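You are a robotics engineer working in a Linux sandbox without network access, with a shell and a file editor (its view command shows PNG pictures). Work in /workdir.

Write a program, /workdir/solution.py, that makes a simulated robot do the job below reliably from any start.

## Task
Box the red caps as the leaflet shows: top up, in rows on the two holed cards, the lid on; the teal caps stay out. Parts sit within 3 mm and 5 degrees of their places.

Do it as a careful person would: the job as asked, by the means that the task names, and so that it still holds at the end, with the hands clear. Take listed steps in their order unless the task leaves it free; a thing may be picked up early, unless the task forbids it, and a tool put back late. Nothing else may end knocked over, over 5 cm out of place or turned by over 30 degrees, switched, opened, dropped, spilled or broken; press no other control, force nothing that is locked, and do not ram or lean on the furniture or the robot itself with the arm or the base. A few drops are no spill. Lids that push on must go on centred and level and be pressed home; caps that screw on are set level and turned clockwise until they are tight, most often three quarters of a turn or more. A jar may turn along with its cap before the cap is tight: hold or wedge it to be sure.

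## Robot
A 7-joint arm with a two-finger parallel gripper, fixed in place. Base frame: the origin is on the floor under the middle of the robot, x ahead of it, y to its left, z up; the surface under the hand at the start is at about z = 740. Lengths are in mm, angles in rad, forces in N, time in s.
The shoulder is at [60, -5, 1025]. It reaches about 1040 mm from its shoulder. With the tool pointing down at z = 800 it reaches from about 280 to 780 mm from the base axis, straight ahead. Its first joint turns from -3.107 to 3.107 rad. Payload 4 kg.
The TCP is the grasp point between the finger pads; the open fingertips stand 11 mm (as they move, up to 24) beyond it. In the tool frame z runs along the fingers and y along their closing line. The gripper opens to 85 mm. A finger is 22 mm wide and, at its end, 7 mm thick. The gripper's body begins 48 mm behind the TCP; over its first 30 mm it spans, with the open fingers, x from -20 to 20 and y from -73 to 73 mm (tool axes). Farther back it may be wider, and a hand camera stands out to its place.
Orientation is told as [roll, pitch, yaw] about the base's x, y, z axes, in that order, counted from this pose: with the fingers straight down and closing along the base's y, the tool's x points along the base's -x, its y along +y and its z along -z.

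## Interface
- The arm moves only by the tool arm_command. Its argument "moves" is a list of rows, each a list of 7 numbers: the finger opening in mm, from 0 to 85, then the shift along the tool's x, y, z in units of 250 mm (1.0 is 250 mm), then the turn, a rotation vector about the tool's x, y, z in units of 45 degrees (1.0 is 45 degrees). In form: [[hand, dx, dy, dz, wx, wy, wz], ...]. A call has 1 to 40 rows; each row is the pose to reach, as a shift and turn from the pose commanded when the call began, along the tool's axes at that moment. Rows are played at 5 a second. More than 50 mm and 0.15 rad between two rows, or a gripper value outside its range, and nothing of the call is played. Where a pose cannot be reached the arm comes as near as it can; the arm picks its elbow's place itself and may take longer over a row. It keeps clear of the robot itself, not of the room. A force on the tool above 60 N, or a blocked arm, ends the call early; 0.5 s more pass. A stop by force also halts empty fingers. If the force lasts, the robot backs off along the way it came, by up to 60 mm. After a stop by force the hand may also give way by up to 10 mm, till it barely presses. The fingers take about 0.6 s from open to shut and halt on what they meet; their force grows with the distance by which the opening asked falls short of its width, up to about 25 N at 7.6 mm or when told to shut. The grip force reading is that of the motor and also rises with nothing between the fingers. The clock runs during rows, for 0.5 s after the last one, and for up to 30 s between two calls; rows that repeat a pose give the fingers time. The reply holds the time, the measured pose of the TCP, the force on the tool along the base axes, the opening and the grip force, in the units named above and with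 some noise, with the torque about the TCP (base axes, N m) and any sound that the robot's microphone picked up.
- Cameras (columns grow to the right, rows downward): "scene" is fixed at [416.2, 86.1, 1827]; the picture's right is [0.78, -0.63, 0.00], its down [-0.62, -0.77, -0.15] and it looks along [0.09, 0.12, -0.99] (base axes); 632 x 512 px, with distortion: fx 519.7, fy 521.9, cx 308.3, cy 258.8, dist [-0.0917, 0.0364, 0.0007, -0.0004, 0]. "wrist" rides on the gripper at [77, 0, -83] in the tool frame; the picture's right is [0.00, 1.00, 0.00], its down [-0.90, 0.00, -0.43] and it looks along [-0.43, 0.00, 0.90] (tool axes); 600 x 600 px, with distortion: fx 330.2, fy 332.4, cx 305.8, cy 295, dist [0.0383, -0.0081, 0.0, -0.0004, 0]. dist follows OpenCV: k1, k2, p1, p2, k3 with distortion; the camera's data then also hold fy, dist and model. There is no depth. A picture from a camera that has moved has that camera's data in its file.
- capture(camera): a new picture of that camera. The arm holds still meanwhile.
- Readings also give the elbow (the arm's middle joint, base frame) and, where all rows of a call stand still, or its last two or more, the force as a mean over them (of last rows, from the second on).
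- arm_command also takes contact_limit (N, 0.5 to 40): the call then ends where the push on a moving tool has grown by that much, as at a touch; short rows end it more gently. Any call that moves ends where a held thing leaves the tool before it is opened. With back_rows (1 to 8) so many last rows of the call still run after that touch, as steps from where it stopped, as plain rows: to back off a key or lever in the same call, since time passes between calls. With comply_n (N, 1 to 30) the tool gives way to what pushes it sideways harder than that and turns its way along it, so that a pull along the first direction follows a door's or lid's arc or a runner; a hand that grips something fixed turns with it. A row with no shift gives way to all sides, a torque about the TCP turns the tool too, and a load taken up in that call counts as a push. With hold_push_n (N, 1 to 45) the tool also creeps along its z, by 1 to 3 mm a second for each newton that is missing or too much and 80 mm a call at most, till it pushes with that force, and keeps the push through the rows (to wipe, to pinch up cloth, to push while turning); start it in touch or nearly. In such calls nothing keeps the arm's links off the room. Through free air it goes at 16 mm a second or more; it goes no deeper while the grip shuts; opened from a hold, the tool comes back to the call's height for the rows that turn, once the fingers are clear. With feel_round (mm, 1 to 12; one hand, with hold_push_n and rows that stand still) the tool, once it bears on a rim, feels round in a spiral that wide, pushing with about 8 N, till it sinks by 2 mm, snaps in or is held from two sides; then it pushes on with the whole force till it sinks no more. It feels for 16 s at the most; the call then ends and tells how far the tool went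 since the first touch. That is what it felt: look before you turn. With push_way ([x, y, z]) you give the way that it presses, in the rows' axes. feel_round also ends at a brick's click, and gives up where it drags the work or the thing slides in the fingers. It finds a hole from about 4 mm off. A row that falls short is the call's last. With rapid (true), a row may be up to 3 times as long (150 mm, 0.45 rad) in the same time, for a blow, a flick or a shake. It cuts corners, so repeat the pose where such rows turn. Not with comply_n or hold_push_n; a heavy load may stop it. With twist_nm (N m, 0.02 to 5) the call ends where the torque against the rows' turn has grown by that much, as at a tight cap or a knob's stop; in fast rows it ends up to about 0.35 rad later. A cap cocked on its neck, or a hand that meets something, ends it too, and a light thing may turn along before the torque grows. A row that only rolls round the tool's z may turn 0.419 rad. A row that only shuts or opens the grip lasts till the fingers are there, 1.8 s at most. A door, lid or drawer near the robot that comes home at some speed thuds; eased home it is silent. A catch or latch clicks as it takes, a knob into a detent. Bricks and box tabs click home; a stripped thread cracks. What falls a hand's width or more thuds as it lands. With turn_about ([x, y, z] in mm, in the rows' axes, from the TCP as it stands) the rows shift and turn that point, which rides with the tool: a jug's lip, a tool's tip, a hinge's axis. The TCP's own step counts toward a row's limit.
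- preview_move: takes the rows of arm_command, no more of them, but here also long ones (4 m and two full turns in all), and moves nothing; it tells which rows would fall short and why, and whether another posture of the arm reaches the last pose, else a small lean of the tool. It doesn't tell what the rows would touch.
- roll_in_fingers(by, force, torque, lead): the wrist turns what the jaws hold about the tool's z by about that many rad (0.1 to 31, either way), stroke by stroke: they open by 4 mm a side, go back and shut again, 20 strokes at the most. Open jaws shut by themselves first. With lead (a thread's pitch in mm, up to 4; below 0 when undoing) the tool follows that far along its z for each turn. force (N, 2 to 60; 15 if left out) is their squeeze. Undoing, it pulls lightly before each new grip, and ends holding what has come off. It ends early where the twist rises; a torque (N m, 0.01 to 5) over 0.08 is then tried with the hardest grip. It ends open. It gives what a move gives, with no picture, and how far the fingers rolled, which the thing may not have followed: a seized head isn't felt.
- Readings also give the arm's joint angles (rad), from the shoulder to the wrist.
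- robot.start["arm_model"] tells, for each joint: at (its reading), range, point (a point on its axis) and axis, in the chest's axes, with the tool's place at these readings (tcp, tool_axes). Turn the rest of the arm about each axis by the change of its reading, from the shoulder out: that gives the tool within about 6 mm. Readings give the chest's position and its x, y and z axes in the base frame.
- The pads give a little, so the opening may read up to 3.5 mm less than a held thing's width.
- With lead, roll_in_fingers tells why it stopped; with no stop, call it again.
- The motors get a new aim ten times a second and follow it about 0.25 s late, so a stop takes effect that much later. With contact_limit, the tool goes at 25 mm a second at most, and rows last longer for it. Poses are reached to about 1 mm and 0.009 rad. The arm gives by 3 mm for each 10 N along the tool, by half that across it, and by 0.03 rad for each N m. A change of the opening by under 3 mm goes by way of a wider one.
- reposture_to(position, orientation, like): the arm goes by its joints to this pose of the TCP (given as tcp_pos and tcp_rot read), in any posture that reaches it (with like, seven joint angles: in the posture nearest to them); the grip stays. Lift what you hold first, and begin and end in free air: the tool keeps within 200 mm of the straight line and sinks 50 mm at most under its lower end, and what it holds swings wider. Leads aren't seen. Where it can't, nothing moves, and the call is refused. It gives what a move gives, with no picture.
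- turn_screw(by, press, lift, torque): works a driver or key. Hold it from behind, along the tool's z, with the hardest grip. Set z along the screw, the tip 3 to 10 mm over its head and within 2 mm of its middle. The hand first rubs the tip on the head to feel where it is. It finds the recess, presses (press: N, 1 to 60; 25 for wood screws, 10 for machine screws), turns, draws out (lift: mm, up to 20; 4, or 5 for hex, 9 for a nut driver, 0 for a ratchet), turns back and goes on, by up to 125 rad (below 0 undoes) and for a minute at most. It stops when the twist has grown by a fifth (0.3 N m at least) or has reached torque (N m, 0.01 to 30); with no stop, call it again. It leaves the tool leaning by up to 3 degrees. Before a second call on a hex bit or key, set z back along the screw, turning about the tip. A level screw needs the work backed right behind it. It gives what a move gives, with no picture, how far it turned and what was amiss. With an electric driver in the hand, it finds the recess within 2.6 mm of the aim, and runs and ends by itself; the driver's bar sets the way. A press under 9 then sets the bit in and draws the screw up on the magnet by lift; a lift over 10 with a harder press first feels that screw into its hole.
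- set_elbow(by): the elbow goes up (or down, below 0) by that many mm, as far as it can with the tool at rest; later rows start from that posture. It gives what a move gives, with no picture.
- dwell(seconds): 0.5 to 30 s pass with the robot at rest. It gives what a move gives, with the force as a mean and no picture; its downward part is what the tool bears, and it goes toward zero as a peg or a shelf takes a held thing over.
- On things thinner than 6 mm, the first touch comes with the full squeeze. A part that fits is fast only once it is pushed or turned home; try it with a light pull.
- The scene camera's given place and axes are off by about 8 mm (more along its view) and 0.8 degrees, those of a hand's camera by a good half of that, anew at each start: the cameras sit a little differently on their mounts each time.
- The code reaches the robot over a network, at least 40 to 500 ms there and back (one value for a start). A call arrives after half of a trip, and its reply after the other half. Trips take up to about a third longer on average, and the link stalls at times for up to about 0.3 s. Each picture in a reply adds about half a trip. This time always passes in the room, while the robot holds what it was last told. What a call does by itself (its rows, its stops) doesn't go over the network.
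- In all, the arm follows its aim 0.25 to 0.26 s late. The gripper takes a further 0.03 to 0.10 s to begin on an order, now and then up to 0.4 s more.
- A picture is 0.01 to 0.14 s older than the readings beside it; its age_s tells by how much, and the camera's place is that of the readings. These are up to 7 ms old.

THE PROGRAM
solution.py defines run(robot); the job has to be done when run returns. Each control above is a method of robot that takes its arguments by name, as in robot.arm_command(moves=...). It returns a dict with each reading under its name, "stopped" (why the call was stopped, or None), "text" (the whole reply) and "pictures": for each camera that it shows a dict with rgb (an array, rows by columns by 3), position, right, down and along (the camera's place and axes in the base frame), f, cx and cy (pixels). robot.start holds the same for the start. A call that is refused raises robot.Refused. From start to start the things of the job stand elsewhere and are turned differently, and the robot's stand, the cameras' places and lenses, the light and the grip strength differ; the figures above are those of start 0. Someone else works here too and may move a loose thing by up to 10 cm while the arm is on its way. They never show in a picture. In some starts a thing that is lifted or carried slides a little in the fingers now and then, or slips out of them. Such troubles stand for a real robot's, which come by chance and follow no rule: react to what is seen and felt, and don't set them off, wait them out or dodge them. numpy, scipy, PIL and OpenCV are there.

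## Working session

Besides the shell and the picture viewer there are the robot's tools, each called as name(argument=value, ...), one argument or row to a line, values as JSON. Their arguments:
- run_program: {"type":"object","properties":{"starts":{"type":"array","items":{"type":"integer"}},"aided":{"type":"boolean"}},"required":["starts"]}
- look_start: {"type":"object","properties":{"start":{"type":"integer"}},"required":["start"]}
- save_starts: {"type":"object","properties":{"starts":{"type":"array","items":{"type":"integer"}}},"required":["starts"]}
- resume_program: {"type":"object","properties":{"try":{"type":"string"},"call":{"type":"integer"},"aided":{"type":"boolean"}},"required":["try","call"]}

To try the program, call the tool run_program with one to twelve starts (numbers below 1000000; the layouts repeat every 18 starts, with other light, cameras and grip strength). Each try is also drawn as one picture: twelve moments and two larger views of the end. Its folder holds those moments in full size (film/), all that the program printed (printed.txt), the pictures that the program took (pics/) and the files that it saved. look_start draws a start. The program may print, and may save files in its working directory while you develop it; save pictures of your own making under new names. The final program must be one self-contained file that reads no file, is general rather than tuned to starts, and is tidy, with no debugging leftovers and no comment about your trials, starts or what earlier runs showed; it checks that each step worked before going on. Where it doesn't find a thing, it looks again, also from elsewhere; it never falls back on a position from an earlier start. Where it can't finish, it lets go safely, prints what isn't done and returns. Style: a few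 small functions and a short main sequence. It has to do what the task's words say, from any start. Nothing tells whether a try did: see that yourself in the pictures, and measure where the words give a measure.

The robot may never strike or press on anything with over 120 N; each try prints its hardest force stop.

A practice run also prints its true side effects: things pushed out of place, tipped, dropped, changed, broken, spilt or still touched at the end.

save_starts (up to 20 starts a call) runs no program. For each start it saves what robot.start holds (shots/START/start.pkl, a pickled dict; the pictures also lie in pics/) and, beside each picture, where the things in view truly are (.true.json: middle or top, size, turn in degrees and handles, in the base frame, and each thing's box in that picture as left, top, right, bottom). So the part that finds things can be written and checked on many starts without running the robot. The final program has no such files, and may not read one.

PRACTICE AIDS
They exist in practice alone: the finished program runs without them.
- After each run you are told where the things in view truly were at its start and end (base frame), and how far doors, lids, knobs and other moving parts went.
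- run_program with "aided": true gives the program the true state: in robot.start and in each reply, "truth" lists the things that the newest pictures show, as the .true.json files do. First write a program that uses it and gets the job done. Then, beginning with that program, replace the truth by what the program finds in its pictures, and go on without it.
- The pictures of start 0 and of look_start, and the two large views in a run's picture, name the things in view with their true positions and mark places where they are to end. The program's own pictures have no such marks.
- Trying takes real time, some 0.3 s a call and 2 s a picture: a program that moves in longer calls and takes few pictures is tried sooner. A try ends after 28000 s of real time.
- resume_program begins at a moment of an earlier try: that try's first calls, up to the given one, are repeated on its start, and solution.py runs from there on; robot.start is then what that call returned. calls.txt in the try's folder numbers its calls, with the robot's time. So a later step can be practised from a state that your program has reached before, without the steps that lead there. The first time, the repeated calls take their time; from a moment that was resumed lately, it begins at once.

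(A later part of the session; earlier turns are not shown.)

run_program(
  starts=[18,19,20,21,22,23,25,28,29,33,34,35],
)

```text
start 18: the program ran to its end; ended at 1024 s after 518 calls; force stops 0; side effects: none; picture: runs/012_start18/film.png
truly, at the start (base frame, mm): cap carton middle [578.0, 199.0, 767.0], turned -88.0 degrees; holed card middle [753.0, 420.0, 752.0], turned -90.0 degrees; drained cap middle [406.0, 285.0, 750.0], turned -3.0 degrees; drained cap middle [454.0, 145.0, 750.0], turned -42.0 degrees; drained cap middle [643.0, 440.0, 754.0], turned -115.0 degrees; drained cap middle [377.0, 349.0, 750.0], turned -172.0 degrees; drained cap middle [377.0, 475.0, 750.0], turned -73.0 degrees; drained cap middle [636.0, 561.0, 750.0], turned -30.0 degrees; drained cap middle [519.0, 506.0, 750.0], turned 137.0 degrees; drained cap middle [874.0, 419.0, 750.0], turned -174.0 degrees; holed card middle [747.0, 0.0, 752.0], turned -91.0 degrees; drained cap middle [617.0, -101.0, 754.0], turned 48.0 degrees; drained cap middle [375.0, -50.0, 750.0], turned -12.0 degrees; drained cap middle [453.0, -1.0, 750.0], turned -119.0 degrees; drained cap middle [379.0, 112.0, 750.0], turned 16.0 degrees; drained cap middle [411.0, -160.0, 750.0], turned 179.0 degrees
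truly, at the end (base frame, mm): cap carton middle [576.0, 199.0, 767.0], turned -87.0 degrees; carton lid middle [577.0, 198.0, 798.0], turned -87.0 degrees; drained cap middle [574.0, 342.0, 754.0], turned 110.0 degrees; draining tray middle [575.0, -35.0, 746.0], turned -90.0 degrees; draining tray middle [575.0, 395.0, 746.0], turned -90.0 degrees; cap packing leaflet middle [942.0, 132.0, 873.0], turned -90.0 degrees
Trouble: a lid slipped out of the fingers.
Done: both cards and all 16 red caps are in the carton, and the lid is on.

start 19: the program ran to its end; ended at 865 s after 507 calls; force stops 0; side effects: none; picture: runs/012_start19/film.png
truly, at the start (base frame, mm): cap carton middle [621.0, 63.0, 767.0], turned 94.0 degrees; holed card middle [800.0, 268.0, 752.0], turned -94.0 degrees; drained cap middle [561.0, 265.0, 754.0], turned -91.0 degrees; drained cap middle [734.0, 467.0, 750.0], turned 39.0 degrees; drained cap middle [476.0, -2.0, 750.0], turned -33.0 degrees; drained cap middle [402.0, 113.0, 750.0], turned 133.0 degrees; drained cap middle [408.0, 221.0, 750.0], turned 49.0 degrees; drained cap middle [679.0, 298.0, 754.0], turned -121.0 degrees; drained cap middle [612.0, 483.0, 750.0], turned -39.0 degrees; holed card middle [798.0, -121.0, 752.0], turned -90.0 degrees; drained cap middle [477.0, 136.0, 750.0], turned -40.0 degrees; drained cap middle [516.0, -224.0, 750.0], turned -159.0 degrees; drained cap middle [363.0, -103.0, 750.0], turned 69.0 degrees; drained cap middle [639.0, -280.0, 750.0], turned -47.0 degrees; drained cap middle [455.0, -216.0, 750.0], turned 166.0 degrees; drained cap middle [636.0, -69.0, 754.0], turned -143.0 degrees
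truly, at the end (base frame, mm): carton lid middle [617.0, 63.0, 798.0], turned -86.0 degrees; drained cap middle [572.0, -135.0, 754.0], turned -50.0 degrees; draining tray middle [625.0, -135.0, 746.0], turned -90.0 degrees; drained cap middle [624.0, 242.0, 754.0], turned 110.0 degrees; draining tray middle [625.0, 295.0, 746.0], turned -90.0 degrees; cap packing leaflet middle [982.0, 86.0, 873.0], turned -90.0 degrees
Done: both cards and all 16 red caps are in the carton, and the lid is on.

start 20: the program ran to its end; ended at 763 s after 463 calls; force stops 0; side effects: none; picture: runs/012_start20/film.png
truly, at the start (base frame, mm): cap carton middle [555.0, 179.0, 767.0], turned -91.0 degrees; holed card middle [760.0, 400.0, 752.0], turned -90.0 degrees; drained cap middle [398.0, 399.0, 750.0], turned -10.0 degrees; drained cap middle [475.0, 459.0, 750.0], turned 162.0 degrees; drained cap middle [538.0, 519.0, 750.0], turned -34.0 degrees; drained cap middle [563.0, 424.0, 754.0], turned -110.0 degrees; drained cap middle [439.0, 169.0, 750.0], turned -158.0 degrees; drained cap middle [409.0, 345.0, 750.0], turned 3.0 degrees; drained cap middle [637.0, 389.0, 754.0], turned -171.0 degrees; drained cap middle [634.0, 339.0, 754.0], turned -131.0 degrees; holed card middle [757.0, -35.0, 752.0], turned -88.0 degrees; drained cap middle [430.0, 56.0, 750.0], turned 60.0 degrees; drained cap middle [354.0, 41.0, 750.0], turned 57.0 degrees; drained cap middle [431.0, -138.0, 750.0], turned -154.0 degrees; drained cap middle [642.0, -99.0, 754.0], turned 1.0 degrees; drained cap middle [445.0, -65.0, 750.0], turned 2.0 degrees
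truly, at the end (base frame, mm): carton lid middle [556.0, 180.0, 798.0], turned -91.0 degrees; drained cap middle [526.0, -31.0, 754.0], turned -49.0 degrees; drained cap middle [581.0, 339.0, 754.0], turned 109.0 degrees; draining tray middle [579.0, -30.0, 746.0], turned -89.0 degrees; draining tray middle [583.0, 392.0, 746.0], turned -91.0 degrees; cap packing leaflet middle [934.0, 180.0, 873.0], turned -90.0 degrees
Done: both cards and all 16 red caps are in the carton, and the lid is on.

start 21: the program ran to its end; ended at 922 s after 471 calls; force stops 0; side effects: none; picture: runs/012_start21/film.png
truly, at the start (base frame, mm): cap carton middle [622.0, 60.0, 767.0], turned -92.0 degrees; holed card middle [812.0, 289.0, 752.0], turned -89.0 degrees; drained cap middle [749.0, 440.0, 750.0], turned 96.0 degrees; drained cap middle [606.0, 309.0, 754.0], turned -29.0 degrees; drained cap middle [573.0, 245.0, 754.0], turned -10.0 degrees; drained cap middle [444.0, 237.0, 750.0], turned 149.0 degrees; drained cap middle [501.0, 289.0, 750.0], turned 59.0 degrees; drained cap middle [677.0, 304.0, 754.0], turned -99.0 degrees; drained cap middle [465.0, 140.0, 750.0], turned -104.0 degrees; drained cap middle [489.0, 359.0, 750.0], turned 89.0 degrees; holed card middle [801.0, -109.0, 752.0], turned -83.0 degrees; drained cap middle [422.0, -91.0, 750.0], turned 0.0 degrees; drained cap middle [459.0, -15.0, 750.0], turned 52.0 degrees; drained cap middle [460.0, 89.0, 750.0], turned 91.0 degrees; drained cap middle [671.0, -283.0, 750.0], turned 93.0 degrees; drained cap middle [664.0, -202.0, 754.0], turned -57.0 degrees
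truly, at the end (base frame, mm): cap carton middle [622.0, 60.0, 767.0], turned -93.0 degrees; carton lid middle [623.0, 60.0, 798.0], turned -93.0 degrees; drained cap middle [572.0, -135.0, 754.0], turned -50.0 degrees; draining tray middle [625.0, -135.0, 746.0], turned -90.0 degrees; drained cap middle [624.0, 242.0, 754.0], turned 110.0 degrees; draining tray middle [625.0, 295.0, 746.0], turned -90.0 degrees; cap packing leaflet middle [990.0, 96.0, 873.0], turned -91.0 degrees
Trouble: a lid slipped out of the fingers.
Done: both cards and all 16 red caps are in the carton, and the lid is on.

start 22: the program ran to its end; ended at 3667 s after 1712 calls; force stops 0; side effects: none; picture: runs/012_start22/film.png
truly, at the start (base frame, mm): cap carton middle [567.0, 263.0, 767.0], turned -93.0 degrees; holed card middle [780.0, 528.0, 752.0], turned -73.0 degrees; drained cap middle [378.0, 511.0, 750.0], turned -174.0 degrees; drained cap middle [489.0, 638.0, 750.0], turned -88.0 degrees; drained cap middle [415.0, 586.0, 750.0], turned -42.0 degrees; drained cap middle [581.0, 644.0, 750.0], turned -64.0 degrees; drained cap middle [379.0, 339.0, 750.0], turned 158.0 degrees; drained cap middle [442.0, 307.0, 750.0], turned -50.0 degrees; drained cap middle [549.0, 497.0, 754.0], turned 127.0 degrees; drained cap middle [554.0, 556.0, 754.0], turned -85.0 degrees; holed card middle [757.0, 83.0, 752.0], turned -92.0 degrees; drained cap middle [459.0, 208.0, 750.0], turned -143.0 degrees; drained cap middle [582.0, 90.0, 754.0], turned -141.0 degrees; drained cap middle [388.0, -42.0, 750.0], turned -173.0 degrees; drained cap middle [629.0, -91.0, 750.0], turned -155.0 degrees; drained cap middle [643.0, 78.0, 754.0], turned -54.0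 degrees
truly, at the end (base frame, mm): carton lid middle [572.0, 266.0, 798.0], turned -93.0 degrees; drained cap middle [522.0, 65.0, 754.0], turned -50.0 degrees; draining tray middle [575.0, 65.0, 746.0], turned -90.0 degrees; drained cap middle [574.0, 442.0, 754.0], turned 110.0 degrees; draining tray middle [575.0, 495.0, 746.0], turned -90.0 degrees; cap packing leaflet middle [938.0, 198.0, 873.0], turned -89.0 degrees
Trouble: a cap does not stand in its place.
Trouble: a cap does not stand in its place.
Trouble: a cap does not stand in its place.
Trouble: a cap does not stand in its place.
Trouble: a cap does not stand in its place.
Trouble: a cap does not stand in its place.
Trouble: a cap does not stand in its place.
Done: both cards and all 16 red caps are in the carton, and the lid is on.

start 23: the program ran to its end; ended at 809 s after 453 calls; force stops 0; side effects: none; picture: runs/012_start23/film.png
truly, at the start (base frame, mm): cap carton middle [557.0, 106.0, 767.0], turned -91.0 degrees; holed card middle [752.0, 339.0, 752.0], turned -85.0 degrees; drained cap middle [628.0, 310.0, 754.0], turned 110.0 degrees; drained cap middle [582.0, 463.0, 750.0], turned 7.0 degrees; drained cap middle [581.0, 374.0, 754.0], turned -132.0 degrees; drained cap middle [510.0, 401.0, 754.0], turned 18.0 degrees; drained cap middle [365.0, 283.0, 750.0], turned 139.0 degrees; drained cap middle [665.0, 515.0, 750.0], turned -9.0 degrees; drained cap middle [412.0, 457.0, 750.0], turned 107.0 degrees; drained cap middle [377.0, 366.0, 750.0], turned 87.0 degrees; holed card middle [777.0, -204.0, 752.0], turned 180.0 degrees; drained cap middle [590.0, -231.0, 750.0], turned 150.0 degrees; drained cap middle [428.0, -130.0, 750.0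], turned -147.0 degrees; drained cap middle [401.0, 200.0, 750.0], turned -164.0 degrees; drained cap middle [780.0, -53.0, 750.0], turned -11.0 degrees; drained cap middle [636.0, -38.0, 754.0], turned -82.0 degrees
truly, at the end (base frame, mm): carton lid middle [563.0, 108.0, 798.0], turned -91.0 degrees; drained cap middle [522.0, -85.0, 754.0], turned -50.0 degrees; draining tray middle [575.0, -85.0, 746.0], turned -90.0 degrees; drained cap middle [574.0, 292.0, 754.0], turned 110.0 degrees; draining tray middle [575.0, 345.0, 746.0], turned -90.0 degrees; cap packing leaflet middle [934.0, 130.0, 873.0], turned -90.0 degrees
Done: both cards and all 16 red caps are in the carton, and the lid is on.

start 25: the program ran to its end; ended at 895 s after 534 calls; force stops 0; side effects: none; picture: runs/012_start25/film.png
truly, at the start (base frame, mm): cap carton middle [573.0, 190.0, 767.0], turned -93.0 degrees; holed card middle [756.0, 391.0, 752.0], turned -91.0 degrees; drained cap middle [471.0, 332.0, 750.0], turned 75.0 degrees; drained cap middle [563.0, 561.0, 750.0], turned -29.0 degrees; drained cap middle [367.0, 284.0, 750.0], turned -99.0 degrees; drained cap middle [567.0, 409.0, 754.0], turned 59.0 degrees; drained cap middle [641.0, 438.0, 754.0], turned 127.0 degrees; drained cap middle [683.0, 526.0, 750.0], turned 4.0 degrees; drained cap middle [619.0, 505.0, 750.0], turned 14.0 degrees; drained cap middle [656.0, 363.0, 754.0], turned 167.0 degrees; holed card middle [747.0, -59.0, 752.0], turned -96.0 degrees; drained cap middle [425.0, 320.0, 750.0], turned 120.0 degrees; drained cap middle [657.0, -211.0, 750.0], turned 165.0 degrees; drained cap middle [578.0, -172.0, 750.0], turned 12.0 degrees; drained cap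 middle [356.0, 38.0, 750.0], turned 168.0 degrees; drained cap middle [428.0, 94.0, 750.0], turned -69.0 degrees
truly, at the end (base frame, mm): carton lid middle [575.0, 191.0, 798.0], turned -94.0 degrees; drained cap middle [584.0, 336.0, 754.0], turned 109.0 degrees; drained cap middle [522.0, -35.0, 754.0], turned -50.0 degrees; draining tray middle [575.0, -35.0, 746.0], turned -90.0 degrees; draining tray middle [586.0, 389.0, 746.0], turned -91.0 degrees; cap packing leaflet middle [934.0, 180.0, 873.0], turned -90.0 degrees
Trouble: the lid is not where it was.
Done: both cards and all 16 red caps are in the carton, and the lid is on.

start 28: the program ran to its end; ended at 3080 s after 1433 calls; force stops 0; side effects: none; picture: runs/012_start28/film.png
truly, at the start (base frame, mm): cap carton middle [552.0, 252.0, 767.0], turned 6.0 degrees; holed card middle [753.0, 454.0, 752.0], turned -100.0 degrees; drained cap middle [628.0, 583.0, 750.0], turned -145.0 degrees; drained cap middle [355.0, 425.0, 750.0], turned -156.0 degrees; drained cap middle [391.0, 488.0, 750.0], turned -177.0 degrees; drained cap middle [574.0, 448.0, 754.0], turned -14.0 degrees; drained cap middle [761.0, 583.0, 750.0], turned 93.0 degrees; drained cap middle [441.0, 573.0, 750.0], turned -107.0 degrees; drained cap middle [644.0, 418.0, 754.0], turned -30.0 degrees; drained cap middle [335.0, 360.0, 750.0], turned -100.0 degrees; holed card middle [742.0, -9.0, 752.0], turned -88.0 degrees; drained cap middle [606.0, -128.0, 750.0], turned 36.0 degrees; drained cap middle [639.0, 126.0, 750.0], turned 31.0 degrees; drained cap middle [389.0, 312.0, 750.0], turned -145.0 degrees; drained cap middle [514.0, 71.0, 754.0], turned -101.0 degrees; drained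 cap middle [392.0, 220.0, 750.0], turned -135.0 degrees
truly, at the end (base frame, mm): carton lid middle [554.0, 253.0, 798.0], turned 6.0 degrees; drained cap middle [574.0, 392.0, 754.0], turned 110.0 degrees; draining tray middle [575.0, 445.0, 746.0], turned -90.0 degrees; drained cap middle [522.0, 15.0, 754.0], turned -50.0 degrees; draining tray middle [575.0, 15.0, 746.0], turned -90.0 degrees; cap packing leaflet middle [941.0, 227.0, 873.0], turned -89.0 degrees
Trouble: a cap does not stand in its place.
Trouble: a cap does not stand in its place.
Trouble: a cap does not stand in its place.
Trouble: a cap does not stand in its place.
Trouble: a cap does not stand in its place.
Trouble: a cap does not stand in its place.
Trouble: a cap does not stand in its place.
Trouble: a cap slipped out of the fingers.
Trouble: a cap does not stand in its place.
Trouble: a cap does not stand in its place.
Trouble: a cap could not be picked up.
Trouble: a cap does not stand in its place.
Trouble: a cap does not stand in its place.
Done: both cards and all 16 red caps are in the carton, and the lid is on.

start 29: the program ran to its end; ended at 815 s after 474 calls; force stops 0; side effects: none; picture: runs/012_start29/film.png
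truly, at the start (base frame, mm): cap carton middle [571.0, 177.0, 767.0], turned -81.0 degrees; holed card middle [754.0, 392.0, 752.0], turned -90.0 degrees; drained cap middle [524.0, 446.0, 754.0], turned -90.0 degrees; drained cap middle [715.0, 557.0, 750.0], turned -104.0 degrees; drained cap middle [429.0, 140.0, 750.0], turned 71.0 degrees; drained cap middle [406.0, 544.0, 750.0], turned -27.0 degrees; drained cap middle [441.0, 421.0, 750.0], turned -144.0 degrees; drained cap middle [638.0, 442.0, 754.0], turned -16.0 degrees; drained cap middle [647.0, 534.0, 750.0], turned 169.0 degrees; drained cap middle [584.0, 424.0, 754.0], turned -169.0 degrees; holed card middle [757.0, -35.0, 752.0], turned -88.0 degrees; drained cap middle [454.0, 222.0, 750.0], turned 137.0 degrees; drained cap middle [406.0, 58.0, 750.0], turned 33.0 degrees; drained cap middle [576.0, 16.0, 754.0], turned 30.0 degrees; drained cap middle [386.0, -14.0, 750.0], turned 77.0 degrees; drained cap middle [544.0, -185.0, 750.0], turned -123.0 degrees
truly, at the end (base frame, mm): carton lid middle [570.0, 175.0, 798.0], turned -81.0 degrees; drained cap middle [522.0, -35.0, 754.0], turned -50.0 degrees; drained cap middle [574.0, 342.0, 754.0], turned 110.0 degrees; draining tray middle [575.0, -35.0, 746.0], turned -90.0 degrees; draining tray middle [575.0, 395.0, 746.0], turned -90.0 degrees; cap packing leaflet middle [934.0, 180.0, 873.0], turned -90.0 degrees
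Done: both cards and all 16 red caps are in the carton, and the lid is on.

start 33: the program ran to its end; ended at 1014 s after 582 calls; force stops 0; side effects: none; picture: runs/012_start33/film.png
truly, at the start (base frame, mm): cap carton middle [448.0, 116.0, 767.0], turned 167.0 degrees; holed card middle [808.0, 373.0, 752.0], turned -94.0 degrees; drained cap middle [571.0, 502.0, 750.0], turned -116.0 degrees; drained cap middle [675.0, 295.0, 754.0], turned -165.0 degrees; drained cap middle [536.0, 230.0, 750.0], turned 91.0 degrees; drained cap middle [682.0, 356.0, 754.0], turned 24.0 degrees; drained cap middle [638.0, 118.0, 750.0], turned 131.0 degrees; drained cap middle [700.0, 489.0, 750.0], turned -122.0 degrees; drained cap middle [415.0, 266.0, 750.0], turned -93.0 degrees; drained cap middle [642.0, 514.0, 750.0], turned -106.0 degrees; holed card middle [827.0, -152.0, 752.0], turned -96.0 degrees; drained cap middle [392.0, -58.0, 750.0], turned -46.0 degrees; drained cap middle [686.0, -56.0, 754.0], turned -157.0 degrees; drained cap middle [618.0, 42.0, 750.0], turned 149.0 degrees; drained cap middle [454.0, 2.0, 750.0], turned 8.0 degrees; drained cap middle [721.0, -240.0, 750.0], turned 23.0 degrees
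truly, at the end (base frame, mm): carton lid middle [450.0, 117.0, 798.0], turned -13.0 degrees; drained cap middle [572.0, -85.0, 754.0], turned -50.0 degrees; drained cap middle [624.0, 292.0, 754.0], turned 110.0 degrees; draining tray middle [625.0, -85.0, 746.0], turned -90.0 degrees; draining tray middle [625.0, 345.0, 746.0], turned -90.0 degrees
Trouble: the card could not be picked up.
Done: both cards and all 16 red caps are in the carton, and the lid is on.

start 34: the program ran to its end; ended at 815 s after 519 calls; force stops 0; side effects: none; picture: runs/012_start34/film.png
truly, at the start (base frame, mm): cap carton middle [572.0, 230.0, 767.0], turned -95.0 degrees; holed card middle [757.0, 445.0, 752.0], turned -92.0 degrees; drained cap middle [735.0, 606.0, 750.0], turned -37.0 degrees; drained cap middle [369.0, 310.0, 750.0], turned 23.0 degrees; drained cap middle [511.0, 410.0, 754.0], turned -92.0 degrees; drained cap middle [446.0, 571.0, 750.0], turned 35.0 degrees; drained cap middle [380.0, 394.0, 750.0], turned 41.0 degrees; drained cap middle [551.0, 612.0, 750.0], turned 126.0 degrees; drained cap middle [507.0, 488.0, 754.0], turned 145.0 degrees; drained cap middle [639.0, 417.0, 754.0], turned -68.0 degrees; holed card middle [747.0, 8.0, 752.0], turned -91.0 degrees; drained cap middle [459.0, 310.0, 750.0], turned 144.0 degrees; drained cap middle [421.0, 48.0, 750.0], turned 72.0 degrees; drained cap middle [366.0, -76.0, 750.0], turned 172.0 degrees; drained cap middle [616.0, -41.0, 754.0], turned -19.0 degrees; drained cap middle [701.0, -117.0, 750.0], turned 5.0 degrees
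truly, at the end (base frame, mm): cap carton middle [574.0, 231.0, 767.0], turned -95.0 degrees; carton lid middle [575.0, 232.0, 798.0], turned -96.0 degrees; drained cap middle [522.0, 15.0, 754.0], turned -50.0 degrees; draining tray middle [575.0, 15.0, 746.0], turned -90.0 degrees; draining tray middle [575.0, 445.0, 746.0], turned -90.0 degrees; cap packing leaflet middle [934.0, 230.0, 873.0], turned -90.0 degrees
Done: both cards and all 16 red caps are in the carton, and the lid is on.

start 35: the program ran to its end; ended at 1005 s after 584 calls; force stops 0; side effects: none; picture: runs/012_start35/film.png
truly, at the start (base frame, mm): cap carton middle [573.0, 260.0, 767.0], turned -86.0 degrees; holed card middle [757.0, 491.0, 752.0], turned -97.0 degrees; drained cap middle [515.0, 493.0, 754.0], turned 176.0 degrees; drained cap middle [392.0, 411.0, 750.0], turned 151.0 degrees; drained cap middle [369.0, 468.0, 750.0], turned 124.0 degrees; drained cap middle [459.0, 324.0, 750.0], turned -16.0 degrees; drained cap middle [572.0, 653.0, 750.0], turned -33.0 degrees; drained cap middle [465.0, 379.0, 750.0], turned -39.0 degrees; drained cap middle [510.0, 549.0, 754.0], turned -117.0 degrees; drained cap middle [424.0, 633.0, 750.0], turned -154.0 degrees; holed card middle [757.0, 93.0, 752.0], turned -92.0 degrees; drained cap middle [401.0, 134.0, 750.0], turned -156.0 degrees; drained cap middle [390.0, 312.0, 750.0], turned 124.0 degrees; drained cap middle [434.0, 250.0, 750.0], turned -74.0 degrees; drained cap middle [797.0, -49.0, 750.0], turned 139.0 degrees; drained cap middle [391.0, 78.0, 750.0], turned 16.0 degrees
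truly, at the end (base frame, mm): cap carton middle [572.0, 260.0, 767.0], turned -86.0 degrees; carton lid middle [572.0, 260.0, 798.0], turned -86.0 degrees; drained cap middle [522.0, 65.0, 754.0], turned -50.0 degrees; draining tray middle [575.0, 65.0, 746.0], turned -90.0 degrees; drained cap middle [574.0, 442.0, 754.0], turned 110.0 degrees; draining tray middle [575.0, 495.0, 746.0], turned -90.0 degrees; cap packing leaflet middle [943.0, 296.0, 873.0], turned -90.0 degrees
Trouble: the card could not be picked up.
Done: both cards and all 16 red caps are in the carton, and the lid is on.
```

```bash
cd /workdir; ls; ls runs | tail -20; grep TOPS runs/012_start22/dbg.txt | cut -c1-400 | tail -40
```

```text
build.sh
clean.py
dev
old
pics
runs
shots
solution.py
src
start0
v
011_start14
011_start15
011_start2
011_start3
011_start4
011_start5
011_start6
011_start8
012_start18
012_start19
012_start20
012_start21
012_start22
012_start23
012_start25
012_start28
012_start29
012_start33
012_start34
012_start35
[116 262s] TOPS 1 (0.9,-1.1;0.74) (-0.2,-0.3;0.76) (0.2,0.2;0.95) card [0.1 0.3 4.5]
[137 300s] TOPS 1 (-2.3,-1.1;0.73) (-3.4,-0.3;0.74) (-2.9,0.2;0.94) (-2.8,0.0;0.97) card [-0.1  0.3  4.5]
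[278 627s] TOPS 1 (0.3,-0.8;0.69) card [ 0.  -0.2  4.5]
[298 664s] TOPS 1 (0.4,-0.7;0.79) (-0.3,-0.0;0.76) card [ 0.1 -0.5  4.5]
[316 697s] TOPS 1 (0.3,-0.7;0.76) (-0.3,-0.0;0.76) (-0.2,-0.7;0.94) card [ 0.2 -0.5  4.5]
[337 736s] TOPS 1 (0.1,-0.8;0.74) (-0.4,-0.0;0.76) (-0.3,-0.7;0.94) (-0.2,-0.5;0.95) card [ 0.1 -0.5  4.5]
[359 778s] TOPS 1 (0.3,-0.4;0.95) (-0.2,0.2;0.81) (-0.1,-0.6;0.95) (0.1,-0.4;0.95) (1.9,-0.7;0.87) card [ 0.2 -0.6  4.5]
[381 819s] TOPS 1 (0.4,-0.4;0.84) (-0.2,0.2;0.79) (-0.1,-0.6;0.94) (-0.0,-0.5;0.96) (2.0,-0.7;0.98) (0.8,-0.1;0.92) card [ 0.1 -0.5  4.5]
[401 856s] TOPS 1 (-2.8,-0.4;0.85) (-3.3,0.2;0.77) (-3.2,-0.5;0.94) (-3.2,-0.5;0.95) (-1.2,-0.7;0.98) (-2.3,-0.0;0.94) (-3.4,0.3;0.97) card [ 0.3 -0.4  4.5]
[433 932s] TOPS 1 (1.9,-0.7;0.94) (0.8,-0.1;0.94) card [ 0.3 -0.4  4.5]
[565 1236s] TOPS 1 (1.8,-0.9;0.98) (0.7,-0.2;0.95) (0.9,-0.7;0.84) card [ 0.  -0.3  4.5]
[595 1291s] TOPS 1 (2.0,-1.2;0.95) (0.9,-0.4;0.90) (1.1,-1.0;0.87) (-0.5,-1.2;0.81) card [ 0.1 -0.4  4.5]
[613 1326s] TOPS 1 (-1.5,-1.7;0.98) (-2.6,-1.2;0.94) (-2.2,-1.5;0.89) (-3.8,-1.8;0.82) (-3.2,-1.8;0.97) card [ 0.2 -0.5  4.5]
[646 1408s] TOPS 1 (1.8,-1.8;1.00) card [ 0.2 -0.5  4.5]
[808 1791s] TOPS 1 (0.8,-1.0;0.66) card [ 0.1 -1.2  4.5]
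[833 1838s] TOPS 1 (-2.6,-1.0;0.73) (-3.4,-1.1;0.74) card [ 0.1 -1.3  4.5]
[936 2061s] TOPS 1 (-0.1,-1.7;0.69) card [ 0.1 -1.2  4.5]
[959 2105s] TOPS 1 (-0.2,-1.6;0.74) (-0.1,-1.4;0.74) card [ 0.1 -1.2  4.5]
[979 2142s] TOPS 1 (-3.5,-1.7;0.79) (-3.4,-1.4;0.74) (-3.4,-0.7;0.95) card [ 0.2 -1.3  4.5]
[1099 2417s] TOPS 1 (0.1,-0.8;0.68) card [ 0.1 -1.2  4.5]
[1120 2456s] TOPS 1 (0.2,-1.4;0.82) (-0.2,-1.2;0.77) card [ 0.1 -1.2  4.5]
[1139 2493s] TOPS 1 (0.3,-1.3;0.77) (0.0,-1.1;0.76) (0.4,-1.2;0.94) card [ 0.3 -1.5  4.5]
[1157 2528s] TOPS 1 (0.3,-1.4;0.79) (-0.0,-1.2;0.77) (0.5,-1.2;0.95) (-0.2,-1.1;0.97) card [ 0.1 -1.5  4.5]
[1178 2569s] TOPS 1 (-2.7,-0.8;0.76) (-3.0,-0.7;0.71) (-2.6,-0.9;0.94) (-3.2,-0.9;0.97) (-2.1,0.2;0.84) card [ 0.2 -1.5  4.5]
[1211 2650s] TOPS 1 (1.1,0.2;0.87) card [ 0.2 -1.5  4.5]
[1326 2919s] TOPS 1 (0.8,0.1;0.87) (0.1,-1.5;0.74) card [ 0.2 -1.4  4.5]
[1347 2958s] TOPS 1 (0.8,0.1;0.82) (0.1,-1.4;0.84) (-0.5,-1.3;0.76) card [ 0.2 -1.3  4.5]
[1367 2996s] TOPS 1 (0.8,0.1;0.84) (0.1,-1.4;0.85) (-0.4,-1.3;0.76) (-0.8,-0.3;0.95) card [ 0.1 -1.3  4.5]
[1390 3039s] TOPS 1 (0.8,0.1;0.84) (0.2,-1.4;0.74) (-0.4,-1.4;0.82) (-0.8,-0.3;0.95) (0.0,-0.9;0.95) card [ 0.1 -1.2  4.5]
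[1412 3079s] TOPS 1 (1.0,0.3;0.95) (0.4,-0.6;0.73) (-0.1,-0.6;0.77) (-0.5,0.2;0.95) (0.3,-0.4;0.96) (1.2,-0.1;0.95) card [-0.  -1.4  4.5]
[1434 3120s] TOPS 1 (0.8,0.3;0.94) (0.2,-0.5;0.85) (-0.3,-0.6;0.81) (-0.7,0.2;0.95) (0.2,-0.4;0.95) (1.1,-0.1;0.94) (0.6,-0.0;0.98) card [ 0.2 -1.1  4.5]
[1456 3162s] TOPS 1 (0.8,0.4;0.90) (0.3,-0.5;0.84) (-0.3,-0.5;0.77) (-0.7,0.3;0.97) (0.1,-0.3;0.92) (1.1,-0.1;0.94) (0.7,0.1;0.98) (-0.1,-0.3;0.98) card [-0.  -1.   4.5]
[1498 3246s] TOPS 2 (0.3,-1.0;0.79) card [ 0.5 -0.5 28.1]
[1520 3287s] TOPS 2 (0.6,-0.8;0.81) (0.3,-0.1;0.81) card [ 0.4 -0.5 28.1]
[1543 3329s] TOPS 2 (0.5,-0.8;0.85) (0.3,-0.1;0.81) (0.0,0.0;0.90) card [ 0.4 -0.2 28.1]
[1564 3368s] TOPS 2 (0.6,-0.8;0.84) (0.3,-0.1;0.79) (-0.0,0.1;0.94) (-0.6,-0.2;0.78) card [ 0.6 -0.1 28.1]
[1592 3419s] TOPS 2 (0.5,-0.8;0.89) (0.2,-0.1;0.82) (-0.0,0.1;0.90) (-0.6,-0.2;0.84) (0.2,0.4;0.92) card [ 0.4 -0.4 28.1]
[1623 3483s] TOPS 2 (0.5,-0.8;0.89) (0.3,-0.1;0.84) (0.1,0.0;0.90) (-0.5,-0.2;0.83) (0.3,0.4;0.92) (0.1,-0.3;0.85) card [ 0.4 -0.4 28.1]
[1658 3552s] TOPS 2 (0.4,-0.7;0.90) (0.2,0.1;0.84) (-0.0,0.3;0.90) (-0.7,-0.0;0.85) (0.3,0.5;0.87) (0.1,-0.1;0.82) (-0.1,0.2;0.89) card [ 0.3 -0.3 28.1]
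[1691 3621s] TOPS 2 (0.5,-0.7;0.92) (0.2,-0.0;0.82) (0.0,0.3;0.90) (-0.8,0.0;0.89) (0.3,0.5;0.92) (0.1,-0.2;0.84) (0.2,0.3;0.87) (-0.4,0.5;0.82) card [ 0.1 -0.  28.1]
```

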